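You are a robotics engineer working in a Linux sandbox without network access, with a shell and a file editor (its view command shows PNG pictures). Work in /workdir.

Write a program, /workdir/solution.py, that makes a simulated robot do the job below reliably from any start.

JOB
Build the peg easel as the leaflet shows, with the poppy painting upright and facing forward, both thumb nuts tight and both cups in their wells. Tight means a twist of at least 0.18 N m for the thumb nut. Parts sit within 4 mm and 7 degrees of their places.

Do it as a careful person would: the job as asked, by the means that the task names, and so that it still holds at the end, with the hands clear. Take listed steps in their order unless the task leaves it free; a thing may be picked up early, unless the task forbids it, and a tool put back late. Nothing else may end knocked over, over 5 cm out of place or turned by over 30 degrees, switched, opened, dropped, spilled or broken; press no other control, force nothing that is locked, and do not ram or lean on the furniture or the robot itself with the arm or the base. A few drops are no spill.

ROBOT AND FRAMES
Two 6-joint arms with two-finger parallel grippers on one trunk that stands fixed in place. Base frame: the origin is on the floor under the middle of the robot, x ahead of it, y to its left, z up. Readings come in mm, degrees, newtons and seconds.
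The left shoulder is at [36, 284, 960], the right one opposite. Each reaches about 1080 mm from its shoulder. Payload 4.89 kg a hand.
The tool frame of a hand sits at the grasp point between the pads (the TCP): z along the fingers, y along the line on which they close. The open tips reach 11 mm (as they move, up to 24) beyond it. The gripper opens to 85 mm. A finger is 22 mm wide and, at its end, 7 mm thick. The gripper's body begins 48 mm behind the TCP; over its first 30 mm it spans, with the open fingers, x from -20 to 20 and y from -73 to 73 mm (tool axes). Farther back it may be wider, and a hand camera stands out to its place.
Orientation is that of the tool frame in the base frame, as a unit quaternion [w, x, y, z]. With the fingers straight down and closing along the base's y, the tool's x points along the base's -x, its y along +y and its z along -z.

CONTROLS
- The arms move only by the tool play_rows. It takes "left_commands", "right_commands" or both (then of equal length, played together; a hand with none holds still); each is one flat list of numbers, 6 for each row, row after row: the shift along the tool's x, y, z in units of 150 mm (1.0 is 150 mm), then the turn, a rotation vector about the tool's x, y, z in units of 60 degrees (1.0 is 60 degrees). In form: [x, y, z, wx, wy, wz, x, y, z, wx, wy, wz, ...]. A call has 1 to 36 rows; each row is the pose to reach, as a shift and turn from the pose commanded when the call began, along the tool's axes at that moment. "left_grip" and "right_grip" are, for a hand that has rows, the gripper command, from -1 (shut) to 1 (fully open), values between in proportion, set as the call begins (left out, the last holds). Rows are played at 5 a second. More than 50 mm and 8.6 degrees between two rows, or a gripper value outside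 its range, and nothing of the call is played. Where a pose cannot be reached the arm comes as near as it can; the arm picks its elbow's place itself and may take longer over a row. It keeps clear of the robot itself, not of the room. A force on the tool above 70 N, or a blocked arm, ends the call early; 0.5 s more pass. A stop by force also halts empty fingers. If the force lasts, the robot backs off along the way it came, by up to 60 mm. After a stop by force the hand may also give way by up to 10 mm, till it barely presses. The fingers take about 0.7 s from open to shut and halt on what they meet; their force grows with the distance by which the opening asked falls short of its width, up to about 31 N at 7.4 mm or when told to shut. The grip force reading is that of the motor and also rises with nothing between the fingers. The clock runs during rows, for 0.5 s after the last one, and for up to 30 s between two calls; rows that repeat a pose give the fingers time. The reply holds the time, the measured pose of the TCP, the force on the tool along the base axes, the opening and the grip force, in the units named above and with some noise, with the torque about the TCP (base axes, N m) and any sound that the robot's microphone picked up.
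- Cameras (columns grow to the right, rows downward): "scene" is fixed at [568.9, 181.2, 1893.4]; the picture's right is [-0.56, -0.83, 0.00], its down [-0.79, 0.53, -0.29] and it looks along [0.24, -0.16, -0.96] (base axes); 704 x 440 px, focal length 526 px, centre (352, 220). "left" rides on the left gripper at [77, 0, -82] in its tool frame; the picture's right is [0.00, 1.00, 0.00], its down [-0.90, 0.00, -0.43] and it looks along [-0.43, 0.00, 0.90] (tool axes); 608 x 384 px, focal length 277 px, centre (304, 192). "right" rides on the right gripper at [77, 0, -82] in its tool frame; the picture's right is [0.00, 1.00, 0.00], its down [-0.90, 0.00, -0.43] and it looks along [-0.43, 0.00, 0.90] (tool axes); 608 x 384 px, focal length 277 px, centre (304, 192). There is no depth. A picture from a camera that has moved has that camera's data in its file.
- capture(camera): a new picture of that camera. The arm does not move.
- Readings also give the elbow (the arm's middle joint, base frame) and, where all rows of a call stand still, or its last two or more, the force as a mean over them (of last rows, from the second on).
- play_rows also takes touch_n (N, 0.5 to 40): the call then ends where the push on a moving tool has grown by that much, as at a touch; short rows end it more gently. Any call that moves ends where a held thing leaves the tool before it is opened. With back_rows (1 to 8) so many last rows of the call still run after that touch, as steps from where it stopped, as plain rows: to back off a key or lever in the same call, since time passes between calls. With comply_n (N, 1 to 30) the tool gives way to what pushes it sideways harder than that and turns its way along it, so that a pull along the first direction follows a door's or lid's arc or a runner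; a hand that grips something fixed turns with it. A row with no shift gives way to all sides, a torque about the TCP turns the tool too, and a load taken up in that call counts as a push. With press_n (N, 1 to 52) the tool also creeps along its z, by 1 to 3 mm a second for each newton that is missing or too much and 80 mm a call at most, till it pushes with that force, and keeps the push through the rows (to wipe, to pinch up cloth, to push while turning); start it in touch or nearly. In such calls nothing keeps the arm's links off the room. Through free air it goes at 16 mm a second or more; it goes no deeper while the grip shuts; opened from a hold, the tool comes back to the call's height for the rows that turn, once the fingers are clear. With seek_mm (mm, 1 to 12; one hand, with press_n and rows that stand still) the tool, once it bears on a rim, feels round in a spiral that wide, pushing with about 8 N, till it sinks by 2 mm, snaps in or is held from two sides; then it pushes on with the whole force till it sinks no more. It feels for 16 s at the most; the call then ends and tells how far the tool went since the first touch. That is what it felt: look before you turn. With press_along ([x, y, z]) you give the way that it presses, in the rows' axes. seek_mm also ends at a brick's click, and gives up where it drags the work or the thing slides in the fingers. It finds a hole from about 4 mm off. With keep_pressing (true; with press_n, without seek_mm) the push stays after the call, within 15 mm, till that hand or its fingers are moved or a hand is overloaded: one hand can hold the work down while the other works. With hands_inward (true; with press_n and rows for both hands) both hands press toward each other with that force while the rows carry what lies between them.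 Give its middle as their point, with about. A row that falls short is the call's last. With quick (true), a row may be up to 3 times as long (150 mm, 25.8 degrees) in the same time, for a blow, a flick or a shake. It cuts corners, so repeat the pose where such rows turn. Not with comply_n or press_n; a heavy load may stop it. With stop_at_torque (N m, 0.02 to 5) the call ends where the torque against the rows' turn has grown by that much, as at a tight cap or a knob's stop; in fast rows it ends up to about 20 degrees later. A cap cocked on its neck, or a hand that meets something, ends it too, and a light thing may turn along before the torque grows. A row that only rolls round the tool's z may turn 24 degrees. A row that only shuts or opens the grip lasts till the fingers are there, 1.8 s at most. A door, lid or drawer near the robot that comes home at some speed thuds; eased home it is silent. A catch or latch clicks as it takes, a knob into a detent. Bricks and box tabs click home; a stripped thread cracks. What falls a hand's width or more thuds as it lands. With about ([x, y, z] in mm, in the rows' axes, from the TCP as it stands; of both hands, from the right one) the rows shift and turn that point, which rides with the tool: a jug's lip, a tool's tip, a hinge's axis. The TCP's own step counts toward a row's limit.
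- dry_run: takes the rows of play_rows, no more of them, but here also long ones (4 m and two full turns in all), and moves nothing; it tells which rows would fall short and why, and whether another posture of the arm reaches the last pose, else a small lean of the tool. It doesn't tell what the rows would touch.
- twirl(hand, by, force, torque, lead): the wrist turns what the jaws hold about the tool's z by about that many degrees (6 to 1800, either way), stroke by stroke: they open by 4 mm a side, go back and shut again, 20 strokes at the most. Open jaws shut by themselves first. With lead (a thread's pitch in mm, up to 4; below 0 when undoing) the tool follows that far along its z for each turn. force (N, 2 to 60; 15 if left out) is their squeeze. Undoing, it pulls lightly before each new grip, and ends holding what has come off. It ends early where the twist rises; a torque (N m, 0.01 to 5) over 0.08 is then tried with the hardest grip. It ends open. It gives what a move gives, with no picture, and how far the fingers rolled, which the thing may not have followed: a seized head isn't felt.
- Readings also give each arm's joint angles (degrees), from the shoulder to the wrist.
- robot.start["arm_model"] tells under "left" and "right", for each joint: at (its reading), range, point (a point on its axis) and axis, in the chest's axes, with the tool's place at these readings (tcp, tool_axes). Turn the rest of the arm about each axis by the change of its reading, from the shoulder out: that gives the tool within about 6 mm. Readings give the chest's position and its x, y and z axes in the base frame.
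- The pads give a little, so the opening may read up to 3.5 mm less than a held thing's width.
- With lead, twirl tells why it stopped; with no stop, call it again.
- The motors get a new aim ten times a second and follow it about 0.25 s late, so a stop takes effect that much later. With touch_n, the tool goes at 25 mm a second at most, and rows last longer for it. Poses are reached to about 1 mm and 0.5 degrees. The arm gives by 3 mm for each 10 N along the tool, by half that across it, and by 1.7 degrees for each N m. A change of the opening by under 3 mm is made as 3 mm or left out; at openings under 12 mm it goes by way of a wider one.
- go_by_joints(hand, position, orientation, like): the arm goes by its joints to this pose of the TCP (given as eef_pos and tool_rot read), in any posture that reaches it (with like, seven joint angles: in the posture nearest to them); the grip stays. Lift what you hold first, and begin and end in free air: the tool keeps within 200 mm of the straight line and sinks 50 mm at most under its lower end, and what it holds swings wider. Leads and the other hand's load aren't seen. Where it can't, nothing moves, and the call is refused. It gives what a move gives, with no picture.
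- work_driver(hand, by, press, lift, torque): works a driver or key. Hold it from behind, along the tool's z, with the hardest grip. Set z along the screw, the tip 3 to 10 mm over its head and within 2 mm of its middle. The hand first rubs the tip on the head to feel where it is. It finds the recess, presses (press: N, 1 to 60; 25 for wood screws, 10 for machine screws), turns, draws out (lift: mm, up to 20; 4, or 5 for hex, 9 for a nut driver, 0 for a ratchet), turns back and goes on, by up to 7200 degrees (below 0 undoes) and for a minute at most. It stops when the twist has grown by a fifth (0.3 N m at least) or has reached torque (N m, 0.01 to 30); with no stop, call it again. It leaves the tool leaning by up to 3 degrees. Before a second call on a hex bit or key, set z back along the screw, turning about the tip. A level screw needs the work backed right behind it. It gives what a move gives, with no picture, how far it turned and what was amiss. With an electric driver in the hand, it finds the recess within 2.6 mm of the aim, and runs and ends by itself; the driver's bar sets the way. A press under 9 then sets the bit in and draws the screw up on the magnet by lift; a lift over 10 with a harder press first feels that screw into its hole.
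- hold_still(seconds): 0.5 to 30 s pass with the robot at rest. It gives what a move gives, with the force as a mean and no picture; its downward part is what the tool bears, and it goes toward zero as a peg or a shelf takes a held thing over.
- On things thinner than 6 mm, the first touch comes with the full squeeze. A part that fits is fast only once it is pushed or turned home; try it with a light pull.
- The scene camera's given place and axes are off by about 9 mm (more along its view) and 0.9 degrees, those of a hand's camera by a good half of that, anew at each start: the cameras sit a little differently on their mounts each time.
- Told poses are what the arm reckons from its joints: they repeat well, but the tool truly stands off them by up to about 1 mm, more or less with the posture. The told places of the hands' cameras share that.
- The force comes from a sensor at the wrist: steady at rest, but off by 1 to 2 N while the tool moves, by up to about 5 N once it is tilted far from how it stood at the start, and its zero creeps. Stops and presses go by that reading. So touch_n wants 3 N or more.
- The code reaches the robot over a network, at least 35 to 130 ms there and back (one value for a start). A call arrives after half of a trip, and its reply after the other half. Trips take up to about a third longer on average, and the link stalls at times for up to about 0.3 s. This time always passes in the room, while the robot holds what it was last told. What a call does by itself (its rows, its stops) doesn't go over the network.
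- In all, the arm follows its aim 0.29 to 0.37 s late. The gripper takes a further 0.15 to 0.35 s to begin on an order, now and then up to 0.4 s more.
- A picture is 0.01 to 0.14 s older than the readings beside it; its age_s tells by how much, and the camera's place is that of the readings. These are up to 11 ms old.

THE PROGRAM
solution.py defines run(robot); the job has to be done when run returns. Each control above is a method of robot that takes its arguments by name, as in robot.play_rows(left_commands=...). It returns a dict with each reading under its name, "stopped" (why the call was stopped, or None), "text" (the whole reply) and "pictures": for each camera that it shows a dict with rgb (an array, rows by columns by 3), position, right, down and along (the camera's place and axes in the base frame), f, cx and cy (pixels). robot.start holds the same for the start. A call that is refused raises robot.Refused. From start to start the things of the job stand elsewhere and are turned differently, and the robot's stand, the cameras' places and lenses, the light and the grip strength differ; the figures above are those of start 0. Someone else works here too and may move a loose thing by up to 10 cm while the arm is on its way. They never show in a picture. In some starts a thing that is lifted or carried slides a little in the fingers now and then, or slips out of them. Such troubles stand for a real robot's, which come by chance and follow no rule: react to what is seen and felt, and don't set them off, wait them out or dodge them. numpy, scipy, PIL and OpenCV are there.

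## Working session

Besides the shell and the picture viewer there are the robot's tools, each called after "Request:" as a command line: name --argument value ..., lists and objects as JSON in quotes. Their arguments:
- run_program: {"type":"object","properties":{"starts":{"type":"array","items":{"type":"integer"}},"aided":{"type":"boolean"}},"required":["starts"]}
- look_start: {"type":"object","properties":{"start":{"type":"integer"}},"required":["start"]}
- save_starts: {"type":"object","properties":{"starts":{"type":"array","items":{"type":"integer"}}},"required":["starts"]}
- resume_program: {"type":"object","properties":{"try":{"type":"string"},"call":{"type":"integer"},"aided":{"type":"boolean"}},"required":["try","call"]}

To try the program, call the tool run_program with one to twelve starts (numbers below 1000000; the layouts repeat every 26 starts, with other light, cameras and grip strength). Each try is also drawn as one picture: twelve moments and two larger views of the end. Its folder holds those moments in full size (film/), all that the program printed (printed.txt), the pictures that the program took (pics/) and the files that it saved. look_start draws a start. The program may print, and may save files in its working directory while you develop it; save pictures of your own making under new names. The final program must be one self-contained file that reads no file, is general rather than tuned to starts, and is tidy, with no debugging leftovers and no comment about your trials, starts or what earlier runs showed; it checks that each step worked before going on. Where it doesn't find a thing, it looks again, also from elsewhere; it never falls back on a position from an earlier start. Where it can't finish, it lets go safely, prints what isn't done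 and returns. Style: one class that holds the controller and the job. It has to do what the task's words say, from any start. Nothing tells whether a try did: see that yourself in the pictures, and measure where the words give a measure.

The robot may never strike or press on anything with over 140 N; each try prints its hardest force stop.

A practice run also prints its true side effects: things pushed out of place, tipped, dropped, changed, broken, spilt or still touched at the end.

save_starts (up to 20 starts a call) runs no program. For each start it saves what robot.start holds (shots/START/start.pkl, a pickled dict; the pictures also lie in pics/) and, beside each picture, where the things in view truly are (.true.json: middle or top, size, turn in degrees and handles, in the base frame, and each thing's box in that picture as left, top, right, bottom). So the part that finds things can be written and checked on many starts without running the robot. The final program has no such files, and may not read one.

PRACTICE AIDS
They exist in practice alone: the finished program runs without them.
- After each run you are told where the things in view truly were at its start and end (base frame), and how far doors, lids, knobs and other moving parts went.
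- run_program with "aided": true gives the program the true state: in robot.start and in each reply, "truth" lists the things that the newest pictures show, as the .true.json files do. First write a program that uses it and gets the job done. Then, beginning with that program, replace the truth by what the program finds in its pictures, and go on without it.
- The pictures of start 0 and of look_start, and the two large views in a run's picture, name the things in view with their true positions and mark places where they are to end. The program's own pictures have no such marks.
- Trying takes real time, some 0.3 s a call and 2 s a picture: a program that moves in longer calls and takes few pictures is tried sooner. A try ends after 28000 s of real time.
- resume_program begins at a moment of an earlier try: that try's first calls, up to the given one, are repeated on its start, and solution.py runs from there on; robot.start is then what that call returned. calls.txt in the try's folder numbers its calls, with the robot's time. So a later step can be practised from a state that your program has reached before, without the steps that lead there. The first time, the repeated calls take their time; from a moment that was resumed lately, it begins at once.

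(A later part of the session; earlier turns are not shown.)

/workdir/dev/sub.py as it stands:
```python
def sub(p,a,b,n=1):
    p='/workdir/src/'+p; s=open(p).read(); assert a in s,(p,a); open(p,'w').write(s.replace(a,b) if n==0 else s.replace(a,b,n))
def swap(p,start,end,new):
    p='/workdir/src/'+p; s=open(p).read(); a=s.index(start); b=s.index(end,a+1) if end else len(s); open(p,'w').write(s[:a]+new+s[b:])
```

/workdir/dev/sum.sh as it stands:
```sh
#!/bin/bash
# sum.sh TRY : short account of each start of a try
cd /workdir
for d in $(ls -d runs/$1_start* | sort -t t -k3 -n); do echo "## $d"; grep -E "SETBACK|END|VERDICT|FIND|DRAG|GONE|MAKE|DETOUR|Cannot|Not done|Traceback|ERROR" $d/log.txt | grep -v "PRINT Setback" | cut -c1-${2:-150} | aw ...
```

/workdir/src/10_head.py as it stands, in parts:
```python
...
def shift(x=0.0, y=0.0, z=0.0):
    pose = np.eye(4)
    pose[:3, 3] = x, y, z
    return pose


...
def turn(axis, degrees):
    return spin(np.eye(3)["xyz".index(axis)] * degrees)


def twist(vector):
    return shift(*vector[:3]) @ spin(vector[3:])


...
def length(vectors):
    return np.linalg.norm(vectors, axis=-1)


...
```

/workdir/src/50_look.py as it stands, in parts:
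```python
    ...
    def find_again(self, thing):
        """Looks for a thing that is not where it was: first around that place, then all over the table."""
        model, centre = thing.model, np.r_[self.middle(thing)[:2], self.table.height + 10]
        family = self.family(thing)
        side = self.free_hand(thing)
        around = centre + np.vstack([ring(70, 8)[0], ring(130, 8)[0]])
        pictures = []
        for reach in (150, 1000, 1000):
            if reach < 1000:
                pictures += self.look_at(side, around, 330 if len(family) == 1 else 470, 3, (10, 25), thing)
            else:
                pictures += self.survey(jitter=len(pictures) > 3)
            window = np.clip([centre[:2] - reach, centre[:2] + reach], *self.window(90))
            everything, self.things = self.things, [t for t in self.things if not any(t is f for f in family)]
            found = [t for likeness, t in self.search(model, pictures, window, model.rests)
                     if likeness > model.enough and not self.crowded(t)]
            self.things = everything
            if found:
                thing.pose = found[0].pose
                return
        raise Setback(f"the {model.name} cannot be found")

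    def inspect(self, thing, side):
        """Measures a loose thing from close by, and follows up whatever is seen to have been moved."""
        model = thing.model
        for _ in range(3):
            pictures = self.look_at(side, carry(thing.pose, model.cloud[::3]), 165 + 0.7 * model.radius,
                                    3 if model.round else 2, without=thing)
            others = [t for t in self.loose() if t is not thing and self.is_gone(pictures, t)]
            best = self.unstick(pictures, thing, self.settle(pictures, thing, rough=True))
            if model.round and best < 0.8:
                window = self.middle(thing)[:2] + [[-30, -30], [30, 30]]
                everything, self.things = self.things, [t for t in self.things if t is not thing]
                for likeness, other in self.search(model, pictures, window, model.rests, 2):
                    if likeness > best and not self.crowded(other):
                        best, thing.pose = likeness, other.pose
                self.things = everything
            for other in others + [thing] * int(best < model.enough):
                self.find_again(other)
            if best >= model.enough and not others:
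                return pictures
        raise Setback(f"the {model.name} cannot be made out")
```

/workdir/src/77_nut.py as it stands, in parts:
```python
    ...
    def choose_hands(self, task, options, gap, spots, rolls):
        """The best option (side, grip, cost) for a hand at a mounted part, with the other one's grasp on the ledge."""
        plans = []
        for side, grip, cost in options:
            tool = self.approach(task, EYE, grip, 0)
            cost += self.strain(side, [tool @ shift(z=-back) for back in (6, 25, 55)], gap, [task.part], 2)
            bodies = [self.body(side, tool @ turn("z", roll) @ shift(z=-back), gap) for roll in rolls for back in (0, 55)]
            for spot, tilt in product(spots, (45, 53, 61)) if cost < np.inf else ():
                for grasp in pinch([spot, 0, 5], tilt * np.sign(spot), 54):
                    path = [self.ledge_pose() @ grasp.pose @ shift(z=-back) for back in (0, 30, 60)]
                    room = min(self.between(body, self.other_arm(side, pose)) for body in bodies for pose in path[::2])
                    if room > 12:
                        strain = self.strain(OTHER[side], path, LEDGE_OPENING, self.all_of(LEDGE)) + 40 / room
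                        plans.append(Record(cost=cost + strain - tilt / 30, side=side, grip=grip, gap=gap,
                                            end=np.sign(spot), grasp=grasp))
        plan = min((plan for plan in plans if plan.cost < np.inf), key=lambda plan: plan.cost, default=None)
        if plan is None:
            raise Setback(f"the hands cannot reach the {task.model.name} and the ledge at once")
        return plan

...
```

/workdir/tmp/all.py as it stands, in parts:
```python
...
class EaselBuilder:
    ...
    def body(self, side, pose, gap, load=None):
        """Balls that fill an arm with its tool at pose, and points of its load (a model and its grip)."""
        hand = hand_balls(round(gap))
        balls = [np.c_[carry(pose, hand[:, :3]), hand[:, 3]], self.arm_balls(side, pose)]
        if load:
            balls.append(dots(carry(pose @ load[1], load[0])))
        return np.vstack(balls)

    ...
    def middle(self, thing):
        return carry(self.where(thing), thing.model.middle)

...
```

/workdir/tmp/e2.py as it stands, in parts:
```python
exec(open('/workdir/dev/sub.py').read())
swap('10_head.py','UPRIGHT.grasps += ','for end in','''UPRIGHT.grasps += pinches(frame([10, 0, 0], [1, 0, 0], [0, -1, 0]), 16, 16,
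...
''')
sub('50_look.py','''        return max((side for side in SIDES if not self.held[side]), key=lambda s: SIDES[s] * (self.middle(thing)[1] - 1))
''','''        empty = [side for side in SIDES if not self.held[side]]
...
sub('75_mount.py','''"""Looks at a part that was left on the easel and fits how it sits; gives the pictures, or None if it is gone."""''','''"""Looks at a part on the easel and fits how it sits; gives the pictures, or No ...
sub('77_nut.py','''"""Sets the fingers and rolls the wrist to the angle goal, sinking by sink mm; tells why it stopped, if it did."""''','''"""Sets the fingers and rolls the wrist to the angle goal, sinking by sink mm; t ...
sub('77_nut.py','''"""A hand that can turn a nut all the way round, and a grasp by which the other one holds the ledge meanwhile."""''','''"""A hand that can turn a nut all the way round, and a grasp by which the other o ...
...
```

```bash
cd /workdir && python3 - <<'E'
exec(open('dev/sub.py').read())
sub('50_look.py','''        """Looks for a thing that is not where it was: first around that place, then all over the table."""
        model, centre = thing.model, np.r_[self.middle(thing)[:2], self.table.height + 10]
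''','''        """Looks for a thing that is missed, round its place and then all over the table; tells whether it has moved."""
        model, centre = thing.model, np.r_[self.middle(thing)[:2], self.table.height + 10]
''')
sub('50_look.py','''                thing.pose = found[0].pose
                return
''','''                thing.pose = found[0].pose
                return length((self.middle(thing) - centre)[:2]) > 8
''')
sub('50_look.py','''            for other in others + [thing] * int(best < model.enough):
                self.find_again(other)
            if best >= model.enough and not others:
                return pictures
''','''            moved = [self.find_again(other) for other in others + [thing] * int(best < model.enough)]
            if best >= model.enough and not any(moved):
                return pictures
''')
sub('77_nut.py','''            bodies = [self.body(side, tool @ turn("z", roll) @ shift(z=-back), gap) for roll in rolls for back in (0, 55)]
''','''            bodies = [self.body(side, tool @ twist([0, 0, z, 0, 0, roll]), gap) for roll in rolls for z in (0, -55)]
''')
E
dev/build.sh dev/trace.py && awk 'length>120{print FILENAME": "FNR": "length}' src/*.py; cat dev/fake1.sh; export OMP_NUM_THREADS=1 OPENBLAS_NUM_THREADS=1; sed -n 1,200p dev/fake.py | head -80
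```

```text
2553 solution.py
#!/bin/bash
cd /workdir; export OMP_NUM_THREADS=1 OPENBLAS_NUM_THREADS=1
for s in "$@"; do python3 dev/fake.py $s > tmp/fake_$s.txt 2>&1; done
# kinematic stand-in: no vision, no physics; checks row limits, reach and clearance of everything that is played
exec(open('/workdir/dev/lib.py').read())
def layout(s):
    T=truth(s%26); g=lambda n:[t for t in T if n in t['name'] and 'board' not in t['name']]
    at=lambda m,t,R: shift(*t['centre'])@turn('z',t['yaw'])@R@shift(*-m.middle)
    out=[(BASE,shift(*g('base')[0]['centre'][:2],740)@turn('z',g('base')[0]['yaw']))]
    u=max(g('easel upright'),key=lambda t:t['centre'][1]); L=shift(*u['centre'][:2],740)@turn('z',u['yaw']+90)@shift(-3,40)
    p=g('poppy')[0]; R=shift(*p['centre'][:2],740)@turn('z',p['yaw']+180)@shift(0,95)
    out+=[(BOARD,L),(BOARD,R),(BLOCK,L@shift(80,90,6)),(PAINTING,at(PAINTING,p,EYE)),(RACK,at(PAINTING,p,EYE))]
    out+=[(UPRIGHT,at(UPRIGHT,t,turn('x',-90))) for t in g('easel upright')]
    def edge_tilt(t):
        c=np.array(t['centre']); best=None
        for B in (L,R):
            q=carry(inverse(B),c)
            for k,h in ((0,150),(1,130)):
                d=abs(abs(q[k])-h)+max(abs(q[1-k])-280+h,0)
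                if best is None or d<best[0]: best=(d,B[:3,k]*np.sign(q[k]))
        return spin(np.cross(UP,best[1])*t['tilt'])
    for m,n in ((LEDGE,'ledge'),(HOLDER,'holder'),(RAIL,'rail'),(CUP,'cup')):
        out+=[(m,shift(*t['centre'])@edge_tilt(t)@turn('z',t['yaw'])@shift(*-m.middle)) for t in g(n)]
    out+=[(PEG,at(PEG,t,turn('x',t['tilt']))) for t in g('peg')]+[(NUT,at(NUT,t,turn('x',t['tilt']))) for t in g('nut')]
    x=(L[0,3]+R[0,3])/2
    return out,min((610,660,710),key=lambda n:abs(n+200-x)),x+170
class Pk(pickle.Pickler):
    def persistent_id(self,o): return next((m.name for m in MODELS.values() if m is o),None)
def resume(s,k):
    b=Fake(s); vars(b).update(Un(open(f'/workdir/tmp/f{s}_{k}.pkl','rb')).load()); b.t0=time.time(); return b,b.tasks[k]
class Fake(EaselBuilder):
    verbose=True; views=None
    def __init__(self,s):
        super().__init__(types.SimpleNamespace(start=pickle.load(open(f'/workdir/shots/{s%26}/start.pkl','rb'))))
        self.s=s; self.n=self.pics=self.rows=0; self.notes=[]; self.w=0; self.true_aim=dict(self.aim); self.t0=time.time(); self.target=None; self.off=0; self.hi=0
    def note(self,*a):
        self.notes.append(' '.join(map(str,a)))
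        if self.verbose: print(f'  [{self.n} {time.time()-self.t0:.0f}s]',*a,flush=True)
    def take_stock(self):
        T,self.table.near,self.table.far=layout(self.s); self.things=[self.new_thing(m,p) for m,p in T]; self.base=self.things[0]
    def call(self,control,**a):
        self.n+=1; reply={'stopped':None,'text':''}
        if control=='twirl':
            for t in self.all_of(NUT):
                if t.seat is not None: t.seat=t.meant
            self.put(a['hand'],self.aim[a['hand']]@shift(z=0)); return {'stopped':'twist','fingers rolled':10}
        for side in SIDES:
            if side+'_commands' in a:
                rows=np.reshape(a[side+'_commands'],(-1,6))*[150,150,150,60,60,60]; poses=[self.true_aim[side]]+[self.true_aim[side]@twist(r) for r in rows]; self.rows+=len(rows)
                st=np.array([apart(p,q) for p,q in zip(poses,poses[1:])]).max(0); rolls=np.abs(rows[:,[0,1,3,4]]).max()==0
                if st[0]>50 or st[1]>(24 if rolls else 8.6): self.note('!ROW',st)
                if 'stop_at_torque' in a:
                    self.strokes=getattr(self,'strokes',0)+1
                    if self.strokes%7==0: reply['stopped']='torque'
                j,sp=self.solve_joints(side,poses[1:])
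                if sp.min()<-3: self.note('!REACH',side,sp.min().round(),j[np.argmin(sp)].round(),poses[-1][:3,3])
                if side+'_grip' in a: self.reading[side+'_finger_gap']=(a[side+'_grip']+1)*42.5 or self.w
                h=self.held[side]; other=self.other_arm(side); skip=[self.target,getattr(self,'nut',None)]+(self.family(h) if h else [])
                for p in poses[1:]:
                    B=self.body(side,p,self.gap(side)); r=self.room(B,skip); o=self.between(self.body(side,p,self.gap(side),self.load(side)),other)
                    if r<-1 or o<0: self.note('!HIT',side,round(r,1),round(o,1),why(self,side,[p,p],self.gap(side),skip),sys._getframe(3).f_code.co_name); break
                    if h:
                        c=carry(p@h.grip,h.model.middle); self.off+=c[0]<self.table.near+10; self.hi+=1
                self.put(side,poses[-1])
        for side,thing in self.held.items():
            if thing: thing.pose=self.tool(side)@thing.grip
        return reply
    def put(self,side,p):
        self.true_aim[side]=p; self.reading[side+'_eef_pos']=p[:3,3]; self.reading[side+'_tool_rot']=np.roll(Rotation.from_matrix(p[:3,:3]).as_quat(),1)
    def capture(self,side):
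        self.n+=1; self.pics+=1; o=OTHER[side]
        return Record(side=side,rgb=np.zeros((384,608,3),np.uint8),f=277,gap=self.gap(side),layers={},centre=np.array([304,192.]),told=self.aim[side]@LENS,error=EYE,tools=dict(self.aim),other=self.body(o,self.aim[o],self.gap(o)))
    def fit(self,*a,**k): pass
    def likeness(self,*a): return .9
    def agreement(self,*a,**k): return .9,100
    def fit_seat(self,*a): return .9
    def fit_grip(self,*a): return .9
    def grasp(self,t,plan,pics):
        self.w=plan.grasp.width; self.target=t
        self.note('grasp',plan.side,t.model.name,round(plan.cost,1),'open',plan.opening,'z',plan.grasp.pose[:3,2],'DETOUR'*hasattr(plan,'place'),len(pics)); super().grasp(t,plan,pics)
    def push_home(self,task): self.w=0; self.target=task.part; super().push_home(task)
    def tighten(self,task,pictures):
        self.w=54; self.target=self.all_of(LEDGE)[0]; self.nut=task.part; super().tighten(task,pictures); self.nut=None
```

Request:
run_program --starts '[55,59,64,65,68,69,70,72,74,75,77,78]' --aided true

```text
start 55: the program ran to its end; ended at 1621 s after 803 calls; force stops 0; side effects: none; picture: runs/054_start55/film.png
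truly, at the start (base frame, mm): easel base middle [856.0, -35.0, 770.0], turned -98.0 degrees; easel upright middle [814.0, 203.0, 754.0], turned -90.0 degrees; easel peg middle [763.0, 372.0, 754.0], turned 10.0 degrees; dipper cup middle [690.0, 263.0, 761.0], turned 8.0 degrees; easel upright middle [814.0, 147.0, 754.0], turned -90.0 degrees; easel peg middle [749.0, 292.0, 754.0], turned -66.0 degrees; dipper cup middle [678.0, -322.0, 761.0], turned 93.0 degrees; canvas ledge middle [810.0, -216.0, 760.0], turned 0.0 degrees; poppy field painting middle [810.0, -400.0, 811.0], turned 180.0 degrees; top canvas holder middle [855.0, -306.0, 757.0], turned 0.0 degrees; head rail middle [867.0, 270.0, 754.0], turned 13.0 degrees; thumb nut middle [831.0, 372.0, 753.0], turned 113.0 degrees; thumb nut middle [717.0, 353.0, 753.0], turned 19.0 degrees; upright parts board middle [811.0, 243.0, 758.0], turned -90.0 degrees; ledge parts board middle [810.0, -305.0, 753.0], turned -90.0 degrees
truly, at the end (base frame, mm): easel base middle [758.0, -10.0, 770.0], turned 87.0 degrees; easel upright middle [726.0, 51.0, 892.0], turned 86.0 degrees; dipper cup middle [839.0, 29.0, 775.0], turned 67.0 degrees; easel upright middle [719.0, -68.0, 892.0], turned 86.0 degrees; dipper cup middle [833.0, -60.0, 775.0], turned 30.0 degrees; canvas ledge middle [745.0, -10.0, 838.0], turned 87.0 degrees; poppy field painting middle [736.0, -9.0, 908.0], turned 87.0 degrees; top canvas holder middle [717.0, -8.0, 973.0], turned 86.0 degrees; head rail middle [698.0, -7.0, 1002.0], turned -93.0 degrees; thumb nut middle [700.0, 53.0, 1017.0], turned 67.0 degrees; thumb nut middle [693.0, -66.0, 1017.0], turned -71.0 degrees
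The easel is built.

start 59: the program ran to its end; ended at 1953 s after 958 calls; force stops 0; side effects: none; picture: runs/054_start59/film.png
truly, at the start (base frame, mm): easel base middle [861.0, 71.0, 770.0], turned -95.0 degrees; easel upright middle [863.0, 305.0, 754.0], turned -90.0 degrees; easel peg middle [737.0, 428.0, 754.0], turned -151.0 degrees; dipper cup middle [766.0, 382.0, 761.0], turned 77.0 degrees; easel upright middle [863.0, 249.0, 754.0], turned -90.0 degrees; easel peg middle [940.0, 481.0, 762.0], turned 79.0 degrees; dipper cup middle [794.0, -187.0, 761.0], turned -126.0 degrees; canvas ledge middle [868.0, -109.0, 760.0], turned 0.0 degrees; poppy field painting middle [866.0, -293.0, 811.0], turned 180.0 degrees; top canvas holder middle [912.0, -199.0, 757.0], turned 0.0 degrees; head rail middle [900.0, 365.0, 754.0], turned 0.0 degrees; thumb nut middle [735.0, 480.0, 751.0], turned 173.0 degrees; thumb nut middle [841.0, 412.0, 753.0], turned -47.0 degrees; upright parts board middle [860.0, 345.0, 758.0], turned -90.0 degrees
truly, at the end (base frame, mm): easel base middle [797.0, 89.0, 770.0], turned 98.0 degrees; easel upright middle [753.0, 143.0, 892.0], turned 98.0 degrees; dipper cup middle [881.0, 56.0, 775.0], turned 68.0 degrees; easel upright middle [771.0, 25.0, 892.0], turned 97.0 degrees; dipper cup middle [868.0, 146.0, 775.0], turned 107.0 degrees; canvas ledge middle [784.0, 87.0, 838.0], turned 98.0 degrees; poppy field painting middle [775.0, 86.0, 908.0], turned 99.0 degrees; top canvas holder middle [756.0, 83.0, 973.0], turned 98.0 degrees; head rail middle [738.0, 80.0, 1002.0], turned -82.0 degrees; thumb nut middle [728.0, 139.0, 1017.0], turned 131.0 degrees; thumb nut middle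 [745.0, 21.0, 1017.0], turned -159.0 degrees
Setback: the rail has left the fingers.
Setback: the nut has left the fingers.
The easel is built.

start 64: the program ran to its end; ended at 1899 s after 919 calls; force stops 0; side effects: none; picture: runs/054_start64/film.png
truly, at the start (base frame, mm): easel base middle [876.0, -131.0, 770.0], turned 9.0 degrees; easel upright middle [926.0, 102.0, 754.0], turned -87.0 degrees; easel peg middle [920.0, 219.0, 754.0], turned -106.0 degrees; dipper cup middle [815.0, 162.0, 761.0], turned -87.0 degrees; easel upright middle [929.0, 46.0, 754.0], turned -87.0 degrees; easel peg middle [780.0, 203.0, 754.0], turned 103.0 degrees; dipper cup middle [784.0, -401.0, 761.0], turned 95.0 degrees; canvas ledge middle [920.0, -313.0, 760.0], turned 1.0 degrees; poppy field painting middle [924.0, -497.0, 811.0], turned -179.0 degrees; top canvas holder middle [920.0, -397.0, 757.0], turned -1.0 degrees; head rail middle [960.0, 164.0, 754.0], turned 3.0 degrees; thumb nut middle [797.0, 261.0, 753.0], turned 3.0 degrees; thumb nut middle [927.0, 279.0, 750.0], turned 69.0 degrees; upright parts board middle [921.0, 142.0, 758.0], turned -87.0 degrees
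truly, at the end (base frame, mm): easel base middle [829.0, -118.0, 770.0], turned 76.0 degrees; easel upright middle [809.0, -52.0, 892.0], turned 76.0 degrees; dipper cup middle [916.0, -93.0, 775.0], turned 3.0 degrees; easel upright middle [781.0, -168.0, 892.0], turned 76.0 degrees; dipper cup middle [895.0, -181.0, 775.0], turned -144.0 degrees; canvas ledge middle [816.0, -115.0, 838.0], turned 76.0 degrees; poppy field painting middle [808.0, -112.0, 908.0], turned 77.0 degrees; top canvas holder middle [789.0, -109.0, 973.0], turned 77.0 degrees; head rail middle [771.0, -105.0, 1002.0], turned -103.0 degrees; thumb nut middle [756.0, -162.0, 1017.0], turned 41.0 degrees; thumb nut middle [784.0, -46.0, 1017.0], turned -135.0 degrees
The easel is built.

start 65: the program ran to its end; ended at 2011 s after 1016 calls; force stops 0; side effects: none; picture: runs/054_start65/film.png
truly, at the start (base frame, mm): easel base middle [830.0, 65.0, 770.0], turned -85.0 degrees; easel upright middle [813.0, 305.0, 754.0], turned -90.0 degrees; easel peg middle [732.0, 390.0, 754.0], turned -36.0 degrees; dipper cup middle [649.0, 430.0, 759.0], turned 38.0 degrees; easel upright middle [813.0, 249.0, 754.0], turned -90.0 degrees; easel peg middle [710.0, 473.0, 754.0], turned -17.0 degrees; dipper cup middle [661.0, -168.0, 761.0], turned -178.0 degrees; canvas ledge middle [804.0, -114.0, 760.0], turned -1.0 degrees; poppy field painting middle [800.0, -298.0, 811.0], turned 179.0 degrees; top canvas holder middle [847.0, -205.0, 757.0], turned -1.0 degrees; head rail middle [850.0, 365.0, 754.0], turned 0.0 degrees; thumb nut middle [820.0, 429.0, 753.0], turned -176.0 degrees; thumb nut middle [858.0, 491.0, 747.0], turned 138.0 degrees; ledge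 parts board middle [802.0, -203.0, 753.0], turned -91.0 degrees; upright parts board middle [810.0, 345.0, 758.0], turned -90.0 degrees
truly, at the end (base frame, mm): easel base middle [758.0, 90.0, 770.0], turned 98.0 degrees; easel upright middle [715.0, 144.0, 892.0], turned 97.0 degrees; dipper cup middle [829.0, 145.0, 775.0], turned 120.0 degrees; easel upright middle [731.0, 26.0, 892.0], turned 97.0 degrees; dipper cup middle [842.0, 56.0, 775.0], turned -81.0 degrees; canvas ledge middle [745.0, 88.0, 838.0], turned 98.0 degrees; poppy field painting middle [737.0, 88.0, 908.0], turned 98.0 degrees; top canvas holder middle [718.0, 84.0, 973.0], turned 98.0 degrees; head rail middle [699.0, 82.0, 1002.0], turned -82.0 degrees; thumb nut middle [706.0, 22.0, 1017.0], turned 90.0 degrees; thumb nut middle [689.0, 141.0, 1017.0], turned -49.0 degrees
Setback: the base was stopped on its way.
Setback: the right arm was stopped: stopped in row 9 (right hand): the held thing left the tool; the commanded pose is now the measured one.
Setback: the rail is no longer where it was.
Setback: the left arm was stopped: stopped in row 4 (left hand): the held thing left the tool; the commanded pose is now the measured one.
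The easel is built.

start 68: the program ran to its end; ended at 2046 s after 990 calls; force stops 0; side effects: none; picture: runs/054_start68/film.png
truly, at the start (base frame, mm): easel base middle [919.0, -130.0, 770.0], turned -90.0 degrees; easel upright middle [913.0, 105.0, 754.0], turned -90.0 degrees; easel peg middle [764.0, 290.0, 762.0], turned -35.0 degrees; dipper cup middle [805.0, 170.0, 761.0], turned -90.0 degrees; easel upright middle [913.0, 49.0, 754.0], turned -90.0 degrees; easel peg middle [889.0, 287.0, 762.0], turned 15.0 degrees; dipper cup middle [765.0, -309.0, 759.0], turned 117.0 degrees; canvas ledge middle [922.0, -303.0, 760.0], turned 3.0 degrees; poppy field painting middle [931.0, -487.0, 811.0], turned -177.0 degrees; top canvas holder middle [971.0, -391.0, 757.0], turned 3.0 degrees; head rail middle [950.0, 165.0, 754.0], turned 0.0 degrees; thumb nut middle [809.0, 222.0, 753.0], turned -52.0 degrees; thumb nut middle [952.0, 293.0, 747.0], turned -143.0 degrees; upright parts board middle [910.0, 145.0, 758.0], turned -90.0 degrees
truly, at the end (base frame, mm): easel base middle [826.0, -115.0, 770.0], turned 76.0 degrees; easel upright middle [807.0, -48.0, 892.0], turned 75.0 degrees; dipper cup middle [913.0, -91.0, 775.0], turned 1.0 degrees; easel upright middle [777.0, -164.0, 892.0], turned 75.0 degrees; dipper cup middle [891.0, -178.0, 775.0], turned 42.0 degrees; canvas ledge middle [813.0, -111.0, 838.0], turned 76.0 degrees; poppy field painting middle [805.0, -110.0, 908.0], turned 76.0 degrees; top canvas holder middle [786.0, -104.0, 973.0], turned 76.0 degrees; head rail middle [768.0, -100.0, 1002.0], turned -104.0 degrees; thumb nut middle [781.0, -42.0, 1017.0], turned -48.0 degrees; thumb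 nut middle [752.0, -158.0, 1017.0], turned 166.0 degrees
The easel is built.

start 69: the program ran to its end; ended at 1809 s after 870 calls; force stops 0; side effects: none; picture: runs/054_start69/film.png
truly, at the start (base frame, mm): easel base middle [779.0, -72.0, 770.0], turned -93.0 degrees; easel upright middle [813.0, 155.0, 754.0], turned -90.0 degrees; easel peg middle [686.0, 268.0, 754.0], turned -18.0 degrees; dipper cup middle [705.0, 220.0, 761.0], turned -90.0 degrees; easel upright middle [813.0, 99.0, 754.0], turned -90.0 degrees; easel peg middle [771.0, 278.0, 754.0], turned -131.0 degrees; dipper cup middle [685.0, -361.0, 761.0], turned -54.0 degrees; canvas ledge middle [740.0, -248.0, 760.0], turned 172.0 degrees; poppy field painting middle [810.0, -450.0, 811.0], turned -180.0 degrees; top canvas holder middle [809.0, -340.0, 757.0], turned 3.0 degrees; head rail middle [850.0, 215.0, 754.0], turned 0.0 degrees; thumb nut middle [679.0, 339.0, 747.0], turned -85.0 degrees; thumb nut middle [865.0, 340.0, 747.0], turned -43.0 degrees; ledge parts board middle [810.0, -355.0, 753.0], turned -90.0 degrees; upright parts board middle [810.0, 195.0, 758.0], turned -90.0 degrees
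truly, at the end (base frame, mm): easel base middle [758.0, -62.0, 770.0], turned 81.0 degrees; easel upright middle [732.0, 2.0, 892.0], turned 81.0 degrees; dipper cup middle [843.0, -29.0, 775.0], turned 157.0 degrees; easel upright middle [714.0, -116.0, 892.0], turned 80.0 degrees; dipper cup middle [828.0, -119.0, 775.0], turned -120.0 degrees; canvas ledge middle [745.0, -60.0, 838.0], turned 81.0 degrees; poppy field painting middle [736.0, -60.0, 908.0], turned 81.0 degrees; top canvas holder middle [717.0, -56.0, 973.0], turned 82.0 degrees; head rail middle [699.0, -54.0, 1002.0], turned -99.0 degrees; thumb nut middle [689.0, -112.0, 1017.0], turned 77.0 degrees; thumb nut middle [706.0, 6.0, 1017.0], turned 119.0 degrees; ledge parts board middle [810.0, -355.0, 753.0], turned -90.0 degrees
The easel is built.

start 70: the program ran to its end; ended at 2158 s after 1009 calls; force stops 0; side effects: none; picture: runs/054_start70/film.png
truly, at the start (base frame, mm): easel base middle [929.0, -140.0, 770.0], turned 7.0 degrees; easel upright middle [913.0, 105.0, 754.0], turned -90.0 degrees; easel peg middle [771.0, 232.0, 754.0], turned 118.0 degrees; dipper cup middle [764.0, 165.0, 761.0], turned 94.0 degrees; easel upright middle [913.0, 49.0, 754.0], turned -90.0 degrees; easel peg middle [926.0, 210.0, 754.0], turned 174.0 degrees; dipper cup middle [802.0, -384.0, 761.0], turned -114.0 degrees; canvas ledge middle [910.0, -316.0, 760.0], turned 0.0 degrees; poppy field painting middle [910.0, -500.0, 811.0], turned 180.0 degrees; top canvas holder middle [955.0, -406.0, 757.0], turned 0.0 degrees; head rail middle [950.0, 165.0, 754.0], turned 0.0 degrees; thumb nut middle [787.0, 290.0, 747.0], turned 28.0 degrees; thumb nut middle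 [850.0, 237.0, 753.0], turned 79.0 degrees
truly, at the end (base frame, mm): easel base middle [825.0, -113.0, 770.0], turned 77.0 degrees; easel upright middle [804.0, -47.0, 892.0], turned 77.0 degrees; dipper cup middle [912.0, -86.0, 775.0], turned -174.0 degrees; easel upright middle [778.0, -164.0, 892.0], turned 77.0 degrees; dipper cup middle [892.0, -175.0, 775.0], turned 6.0 degrees; canvas ledge middle [812.0, -110.0, 838.0], turned 77.0 degrees; poppy field painting middle [805.0, -108.0, 908.0], turned 77.0 degrees; top canvas holder middle [785.0, -104.0, 973.0], turned 77.0 degrees; head rail middle [767.0, -100.0, 1002.0], turned -103.0 degrees; thumb nut middle [779.0, -42.0, 1017.0], turned -173.0 degrees; thumb nut middle [752.0, -158.0, 1017.0], turned -42.0 degrees
Setback: the left arm was stopped: stopped in row 8 (left hand): the held thing left the tool; the commanded pose is now the measured one.
Setback: the left arm was stopped: stopped in row 6 (left hand): the held thing left the tool; the commanded pose is now the measured one.
Setback: the fingers missed the rail.
The easel is built.

start 72: the program ran to its end; ended at 1822 s after 909 calls; force stops 0; side effects: none; picture: runs/054_start72/film.png
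truly, at the start (base frame, mm): easel base middle [817.0, 32.0, 770.0], turned -93.0 degrees; easel upright middle [813.0, 255.0, 754.0], turned -90.0 degrees; easel peg middle [775.0, 439.0, 762.0], turned 178.0 degrees; dipper cup middle [695.0, 327.0, 761.0], turned -64.0 degrees; easel upright middle [813.0, 199.0, 754.0], turned -90.0 degrees; easel peg middle [843.0, 362.0, 754.0], turned 33.0 degrees; dipper cup middle [650.0, -325.0, 759.0], turned 133.0 degrees; canvas ledge middle [810.0, -166.0, 760.0], turned 0.0 degrees; poppy field painting middle [810.0, -350.0, 811.0], turned 180.0 degrees; top canvas holder middle [855.0, -256.0, 757.0], turned 0.0 degrees; head rail middle [850.0, 315.0, 754.0], turned 0.0 degrees; thumb nut middle [728.0, 432.0, 750.0], turned -176.0 degrees; thumb nut middle [915.0, 455.0, 747.0], turned 34.0 degrees; ledge parts board middle [810.0, -255.0, 753.0], turned -90.0 degrees
truly, at the end (base frame, mm): easel base middle [764.0, 44.0, 770.0], turned 91.0 degrees; easel upright middle [727.0, 104.0, 892.0], turned 91.0 degrees; dipper cup middle [842.0, 90.0, 775.0], turned -1.0 degrees; easel upright middle [729.0, -17.0, 892.0], turned 91.0 degrees; dipper cup middle [843.0, 0.0, 775.0], turned 76.0 degrees; canvas ledge middle [751.0, 43.0, 838.0], turned 91.0 degrees; poppy field painting middle [741.0, 45.0, 908.0], turned 91.0 degrees; top canvas holder middle [721.0, 44.0, 973.0], turned 91.0 degrees; head rail middle [703.0, 43.0, 1002.0], turned -89.0 degrees; thumb nut middle [700.0, 103.0, 1017.0], turned -7.0 degrees; thumb nut middle [703.0, -17.0, 1017.0], turned -119.0 degrees
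The easel is built.

start 74: the program ran to its end; ended at 1943 s after 976 calls; force stops 0; side effects: none; picture: runs/054_start74/film.png
truly, at the start (base frame, mm): easel base middle [835.0, -72.0, 770.0], turned -93.0 degrees; easel upright middle [813.0, 155.0, 754.0], turned -90.0 degrees; easel peg middle [779.0, 334.0, 762.0], turned 174.0 degrees; dipper cup middle [652.0, 260.0, 759.0], turned 14.0 degrees; easel upright middle [813.0, 99.0, 754.0], turned -90.0 degrees; easel peg middle [905.0, 249.0, 756.0], turned -172.0 degrees; dipper cup middle [661.0, -366.0, 761.0], turned 100.0 degrees; canvas ledge middle [792.0, -260.0, 760.0], turned 3.0 degrees; poppy field painting middle [803.0, -444.0, 811.0], turned -177.0 degrees; top canvas holder middle [842.0, -347.0, 757.0], turned 3.0 degrees; head rail middle [850.0, 215.0, 754.0], turned 0.0 degrees; thumb nut middle [800.0, 264.0, 753.0], turned -52.0 degrees; thumb nut middle [854.0, 344.0, 747.0], turned 162.0 degrees; upright parts board middle [810.0, 195.0, 758.0], turned -90.0 degrees
truly, at the end (base frame, mm): easel base middle [760.0, -59.0, 770.0], turned 82.0 degrees; easel upright middle [734.0, 5.0, 892.0], turned 81.0 degrees; dipper cup middle [844.0, -27.0, 775.0], turned 126.0 degrees; easel upright middle [717.0, -113.0, 892.0], turned 80.0 degrees; dipper cup middle [831.0, -116.0, 775.0], turned 42.0 degrees; canvas ledge middle [747.0, -57.0, 838.0], turned 82.0 degrees; poppy field painting middle [738.0, -56.0, 908.0], turned 82.0 degrees; top canvas holder middle [719.0, -53.0, 973.0], turned 82.0 degrees; head rail middle [701.0, -51.0, 1002.0], turned -98.0 degrees; thumb nut middle [691.0, -109.0, 1017.0], turned -163.0 degrees; thumb nut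 middle [708.0, 9.0, 1017.0], turned 132.0 degrees; ledge parts board middle [802.0, -356.0, 753.0], turned -88.0 degrees
The easel is built.

start 75: the program ran to its end; ended at 1817 s after 847 calls; force stops 0; side effects: none; picture: runs/054_start75/film.png
truly, at the start (base frame, mm): easel base middle [882.0, 56.0, 770.0], turned -93.0 degrees; easel upright middle [813.0, 305.0, 754.0], turned -90.0 degrees; easel peg middle [797.0, 482.0, 762.0], turned -36.0 degrees; dipper cup middle [676.0, 370.0, 761.0], turned -21.0 degrees; easel upright middle [813.0, 249.0, 754.0], turned -90.0 degrees; easel peg middle [737.0, 486.0, 762.0], turned 52.0 degrees; dipper cup middle [652.0, -298.0, 759.0], turned 146.0 degrees; canvas ledge middle [810.0, -116.0, 760.0], turned 0.0 degrees; poppy field painting middle [810.0, -300.0, 811.0], turned -180.0 degrees; top canvas holder middle [841.0, -232.0, 757.0], turned 5.0 degrees; head rail middle [845.0, 346.0, 754.0], turned -1.0 degrees; thumb nut middle [889.0, 397.0, 753.0], turned -51.0 degrees; thumb nut middle [809.0, 392.0, 753.0], turned 8.0 degrees; upright parts board middle [810.0, 345.0, 758.0], turned -90.0 degrees; ledge parts board middle [810.0, -205.0, 753.0], turned -90.0 degrees
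truly, at the end (base frame, mm): easel base middle [756.0, 90.0, 770.0], turned 96.0 degrees; easel upright middle [726.0, 27.0, 892.0], turned 96.0 degrees; dipper cup middle [829.0, 142.0, 775.0], turned 30.0 degrees; easel upright middle [715.0, 146.0, 892.0], turned 96.0 degrees; dipper cup middle [839.0, 53.0, 775.0], turned 78.0 degrees; canvas ledge middle [743.0, 89.0, 838.0], turned 96.0 degrees; poppy field painting middle [734.0, 89.0, 908.0], turned 96.0 degrees; top canvas holder middle [714.0, 86.0, 973.0], turned 96.0 degrees; head rail middle [696.0, 84.0, 1002.0], turned -84.0 degrees; thumb nut middle [688.0, 143.0, 1017.0], turned -54.0 degrees; thumb nut middle [700.0, 24.0, 1017.0], turned -97.0 degrees
The easel is built.

start 77: the program ran to its end; ended at 275 s after 115 calls; force stops 0; side effects: none; picture: runs/054_start77/film.png
truly, at the start (base frame, mm): easel base middle [818.0, -19.0, 770.0], turned -90.0 degrees; easel upright middle [813.0, 205.0, 754.0], turned -90.0 degrees; easel peg middle [843.0, 303.0, 754.0], turned 38.0 degrees; dipper cup middle [705.0, 270.0, 761.0], turned -90.0 degrees; easel upright middle [813.0, 149.0, 754.0], turned -90.0 degrees; easel peg middle [752.0, 304.0, 754.0], turned -22.0 degrees; dipper cup middle [721.0, -333.0, 761.0], turned -97.0 degrees; canvas ledge middle [834.0, -210.0, 760.0], turned -4.0 degrees; poppy field painting middle [812.0, -395.0, 811.0], turned 177.0 degrees; top canvas holder middle [862.0, -304.0, 757.0], turned -3.0 degrees; head rail middle [850.0, 265.0, 754.0], turned 0.0 degrees; thumb nut middle [713.0, 395.0, 747.0], turned -164.0 degrees; thumb nut middle [655.0, 321.0, 751.0], turned -98.0 degrees; ledge parts board middle [817.0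, -300.0, 753.0], turned -93.0 degrees; upright parts board middle [810.0, 245.0, 758.0], turned -90.0 degrees
truly, at the end (base frame, mm): easel base middle [818.0, -19.0, 770.0], turned -90.0 degrees; easel upright middle [813.0, 205.0, 754.0], turned -90.0 degrees; easel peg middle [843.0, 303.0, 754.0], turned 38.0 degrees; dipper cup middle [705.0, 270.0, 761.0], turned -90.0 degrees; easel upright middle [813.0, 149.0, 754.0], turned -90.0 degrees; easel peg middle [752.0, 304.0, 754.0], turned -22.0 degrees; dipper cup middle [721.0, -333.0, 761.0], turned -97.0 degrees; canvas ledge middle [834.0, -210.0, 760.0], turned -4.0 degrees; poppy field painting middle [812.0, -395.0, 811.0], turned 177.0 degrees; top canvas holder middle [862.0, -304.0, 757.0], turned -3.0 degrees; head rail middle [850.0, 265.0, 754.0], turned 0.0 degrees; thumb nut middle [713.0, 395.0, 747.0], turned -164.0 degrees; thumb nut middle [655.0, 321.0, 751.0], turned -98.0 degrees
Cannot go on: not found: upright.
Not done: upright, upright, peg, peg, ledge, painting, holder, rail, nut, nut, cup, cup

start 78: the program ran to its end; ended at 270 s after 112 calls; force stops 0; side effects: none; picture: runs/054_start78/film.png
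truly, at the start (base frame, mm): easel base middle [813.0, -14.0, 770.0], turned 0.0 degrees; easel upright middle [863.0, 205.0, 754.0], turned -90.0 degrees; easel peg middle [776.0, 379.0, 762.0], turned 1.0 degrees; dipper cup middle [703.0, 284.0, 759.0], turned 102.0 degrees; easel upright middle [863.0, 149.0, 754.0], turned -90.0 degrees; easel peg middle [819.0, 416.0, 748.0], turned 96.0 degrees; dipper cup middle [699.0, -348.0, 759.0], turned 149.0 degrees; canvas ledge middle [861.0, -203.0, 760.0], turned -1.0 degrees; poppy field painting middle [857.0, -387.0, 811.0], turned 179.0 degrees; top canvas holder middle [904.0, -294.0, 757.0], turned -1.0 degrees; head rail middle [900.0, 265.0, 754.0], turned 0.0 degrees; thumb nut middle [947.0, 404.0, 747.0], turned 102.0 degrees; thumb nut middle [882.0, 384.0, 747.0], turned 45.0 degrees; ledge parts board middle [859.0, -292.0, 753.0], turned -91.0 degrees; upright parts board middle [860.0, 245.0, 758.0], turned -90.0 degrees
truly, at the end (base frame, mm): easel base middle [813.0, -14.0, 770.0], turned 0.0 degrees; easel upright middle [863.0, 205.0, 754.0], turned -90.0 degrees; easel peg middle [776.0, 379.0, 762.0], turned 1.0 degrees; dipper cup middle [703.0, 284.0, 759.0], turned 102.0 degrees; easel upright middle [863.0, 149.0, 754.0], turned -90.0 degrees; easel peg middle [819.0, 416.0, 748.0], turned 96.0 degrees; dipper cup middle [699.0, -348.0, 759.0], turned 149.0 degrees; canvas ledge middle [861.0, -203.0, 760.0], turned -1.0 degrees; poppy field painting middle [857.0, -387.0, 811.0], turned 179.0 degrees; top canvas holder middle [904.0, -294.0, 757.0], turned -1.0 degrees; head rail middle [900.0, 265.0, 754.0], turned 0.0 degrees; thumb nut middle [947.0, 404.0, 747.0], turned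 102.0 degrees; thumb nut middle [882.0, 384.0, 747.0], turned 45.0 degrees
Cannot go on: not found: cup.
Not done: upright, upright, peg, peg, ledge, painting, holder, rail, nut, nut, cup, cup
```

```bash
cd /workdir; dev/sum.sh 054 170; grep -c PULL runs/054*/log.txt | tr '\n' ' '
```

```text
## runs/054_start55
[802] END t 1621.2 real 2410 pics 236
[802] VERDICT OK upr 0.8 | upr 0.7 | peg 2.1 | peg 1.0 | led 0.9 | pai 0.9 | hol 0.4 | rai 1.5 | nut 0.7 | nut 0.6 | cup 1.4 | cup 1.8
## runs/054_start59
[496] SETBACK in check_hold : the rail has left the fingers
[509] FIND AGAIN rail [901.01 364.5  748.  ] yaw 0.0 tilt 0.0
[677] SETBACK in check_hold : the nut has left the fingers
[690] FIND AGAIN nut [734.06 480.29 747.  ] yaw 0.0 tilt 0.0
[957] END t 1953.2 real 2671 pics 263
[957] VERDICT OK upr 1.0 | upr 0.6 | peg 1.0 | peg 0.9 | led 0.7 | pai 1.0 | hol 0.5 | rai 1.3 | nut 0.8 | nut 1.0 | cup 0.6 | cup 1.6
## runs/054_start64
[539] grasp right nut cost 11.3 open 40 tip [-3.   0.  10.3] z [-0.71  0.   -0.71] x [ 0.71  0.   -0.71] DETOUR
[918] END t 1899.2 real 2669 pics 261
[918] VERDICT OK upr 0.8 | upr 0.7 | peg 0.4 | peg 1.3 | led 0.9 | pai 1.0 | hol 1.0 | rai 1.6 | nut 1.6 | nut 1.3 | cup 0.8 | cup 0.3
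## runs/054_start65
[321] SETBACK in move_base : the base was stopped on its way
[334] FIND AGAIN base [761.5   85.01 769.04] yaw 128.0 tilt 0.0
[516] SETBACK in travel : the right arm was stopped: stopped in row 9 (right hand): the held thing left the tool; the commanded pose is now the measured one
[529] FIND AGAIN holder [808.97 -96.77 751.5 ] yaw 0.0 tilt 0.0
[585] SETBACK in grasp : the rail is no longer where it was
[601] FIND AGAIN rail [855.65 363.94 755.03] yaw 0.4 tilt 1.2
[662] FIND AGAIN cup [648.81 429.5  759.03] yaw -0.0 tilt 15.4
[776] SETBACK in travel : the left arm was stopped: stopped in row 4 (left hand): the held thing left the tool; the commanded pose is now the measured one
[788] FIND AGAIN nut [856.87 460.59 747.  ] yaw 0.0 tilt 0.0
[1015] END t 2011.2 real 2772 pics 292
[1015] VERDICT OK upr 0.6 | upr 0.6 | peg 1.5 | peg 0.9 | led 0.7 | pai 1.1 | hol 1.0 | rai 1.0 | nut 0.8 | nut 0.6 | cup 0.4 | cup 0.7
## runs/054_start68
[457] FIND AGAIN cup [ 764.85 -308.28  759.6 ] yaw -0.4 tilt 20.7
[560] grasp left nut cost 18.0 open 40 tip [0. 0. 3.] z [ 0.  0. -1.] x [-1.  0. -0.] DETOUR
[587] grasp right nut cost 11.5 open 40 tip [-3.   0.  10.3] z [-0.71  0.   -0.71] x [ 0.71  0.   -0.71] DETOUR
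[989] END t 2045.5 real 2857 pics 269
[989] VERDICT OK upr 0.7 | upr 0.8 | peg 1.2 | peg 1.4 | led 1.3 | pai 0.7 | hol 1.1 | rai 1.4 | nut 0.5 | nut 0.5 | cup 0.4 | cup 0.7
## runs/054_start69
[869] END t 1809.1 real 2601 pics 244
[869] VERDICT OK upr 1.0 | upr 0.3 | peg 0.8 | peg 0.5 | led 0.7 | pai 1.7 | hol 0.6 | rai 1.6 | nut 1.5 | nut 1.0 | cup 0.6 | cup 0.9
## runs/054_start70
[141] SETBACK in travel : the left arm was stopped: stopped in row 8 (left hand): the held thing left the tool; the commanded pose is now the measured one
[149] FIND AGAIN upright [895.78  26.71 748.  ] yaw 0.0 tilt 90.0
[273] grasp left peg cost 19.3 open 19.4 tip [ -5.5   0.  -13. ] z [-1.  0. -0.] x [-0.  0.  1.] DETOUR
[582] SETBACK in travel : the left arm was stopped: stopped in row 6 (left hand): the held thing left the tool; the commanded pose is now the measured one
[593] FIND AGAIN rail [927.23 123.54 748.  ] yaw 0.0 tilt 0.0
[615] SETBACK in grasp : the fingers missed the rail
[630] FIND AGAIN rail [940.07 142.38 753.48] yaw 169.0 tilt 0.4
[1008] END t 2157.5 real 2904 pics 290
[1008] VERDICT OK upr 0.5 | upr 0.9 | peg 1.3 | peg 1.3 | led 0.9 | pai 1.0 | hol 0.5 | rai 0.9 | nut 0.8 | nut 1.5 | cup 0.8 | cup 0.9
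## runs/054_start72
[408] FIND AGAIN painting [ 810.74 -350.45  812.97] yaw 179.9 tilt 0.7
[658] EXAMINED peg GONE
[908] END t 1821.5 real 2612 pics 263
[908] VERDICT OK upr 1.0 | upr 1.0 | peg 0.5 | peg 0.8 | led 1.0 | pai 2.2 | hol 1.9 | rai 2.4 | nut 0.3 | nut 1.2 | cup 0.5 | cup 0.5
## runs/054_start74
[149] FIND AGAIN cup [652.4  259.44 758.61] yaw -0.0 tilt 18.8
[224] grasp left peg cost 17.8 open 30 tip [-5.5  0.  -3. ] z [-1.  0. -0.] x [-0.  0.  1.] DETOUR
[349] FIND AGAIN base [761.87 -64.79 770.07] yaw 80.8 tilt 0.0
[454] FIND AGAIN painting [ 805.04 -439.15  805.02] yaw -177.5 tilt 0.9
[465] FIND AGAIN painting [ 805.8  -450.56  807.34] yaw -177.4 tilt 0.3
[571] FIND AGAIN nut [800.79 262.89 752.55] yaw 0.3 tilt 3.7
[578] FIND AGAIN rail [850.62 216.66 759.36] yaw 1.2 tilt 3.3
[975] END t 1942.7 real 2784 pics 275
[975] VERDICT OK upr 0.6 | upr 0.6 | peg 1.8 | peg 0.8 | led 0.7 | pai 1.0 | hol 0.5 | rai 1.0 | nut 1.0 | nut 0.8 | cup 1.6 | cup 1.6
## runs/054_start75
[339] FIND AGAIN cup [ 651.41 -301.1   759.98] yaw 1.3 tilt 18.2
[846] END t 1816.4 real 2562 pics 243
[846] VERDICT OK upr 0.3 | upr 1.3 | peg 1.4 | peg 0.5 | led 0.7 | pai 1.6 | hol 1.1 | rai 1.7 | nut 0.8 | nut 0.3 | cup 0.5 | cup 1.0
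## runs/054_start77
[112] SETBACK in take_stock : not found: upright
[112] PRINT Cannot go on: not found: upright.
[114] PRINT Not done: upright, upright, peg, peg, ledge, painting, holder, rail, nut, nut, cup, cup
[114] END t 275.1 real 467 pics 46
[114] VERDICT FAILED upright UNSEEN | upright UNSEEN | peg UNSEEN | peg UNSEEN | ledge UNSEEN | painting UNSEEN | holder UNSEEN | rail UNSEEN | nut UNSEEN | nut UNSEEN | 
## runs/054_start78
[109] SETBACK in take_stock : not found: cup
[109] PRINT Cannot go on: not found: cup.
[111] PRINT Not done: upright, upright, peg, peg, ledge, painting, holder, rail, nut, nut, cup, cup
[111] END t 270.0 real 485 pics 48
[111] VERDICT FAILED upright UNSEEN | upright UNSEEN | peg UNSEEN | peg UNSEEN | ledge UNSEEN | painting UNSEEN | holder UNSEEN | rail UNSEEN | nut UNSEEN | nut UNSEEN | 
runs/054_start55/log.txt:0 runs/054_start59/log.txt:1 runs/054_start64/log.txt:1 runs/054_start65/log.txt:0 runs/054_start68/log.txt:2 runs/054_start69/log.txt:1 runs/054_start70/log.txt:0 runs/054_start72/log.txt:1 runs/054_start74/log.txt:1 runs/054_start75/log.txt:1 runs/054_start77/log.txt:0 runs/054_start78/log.txt:0 
```

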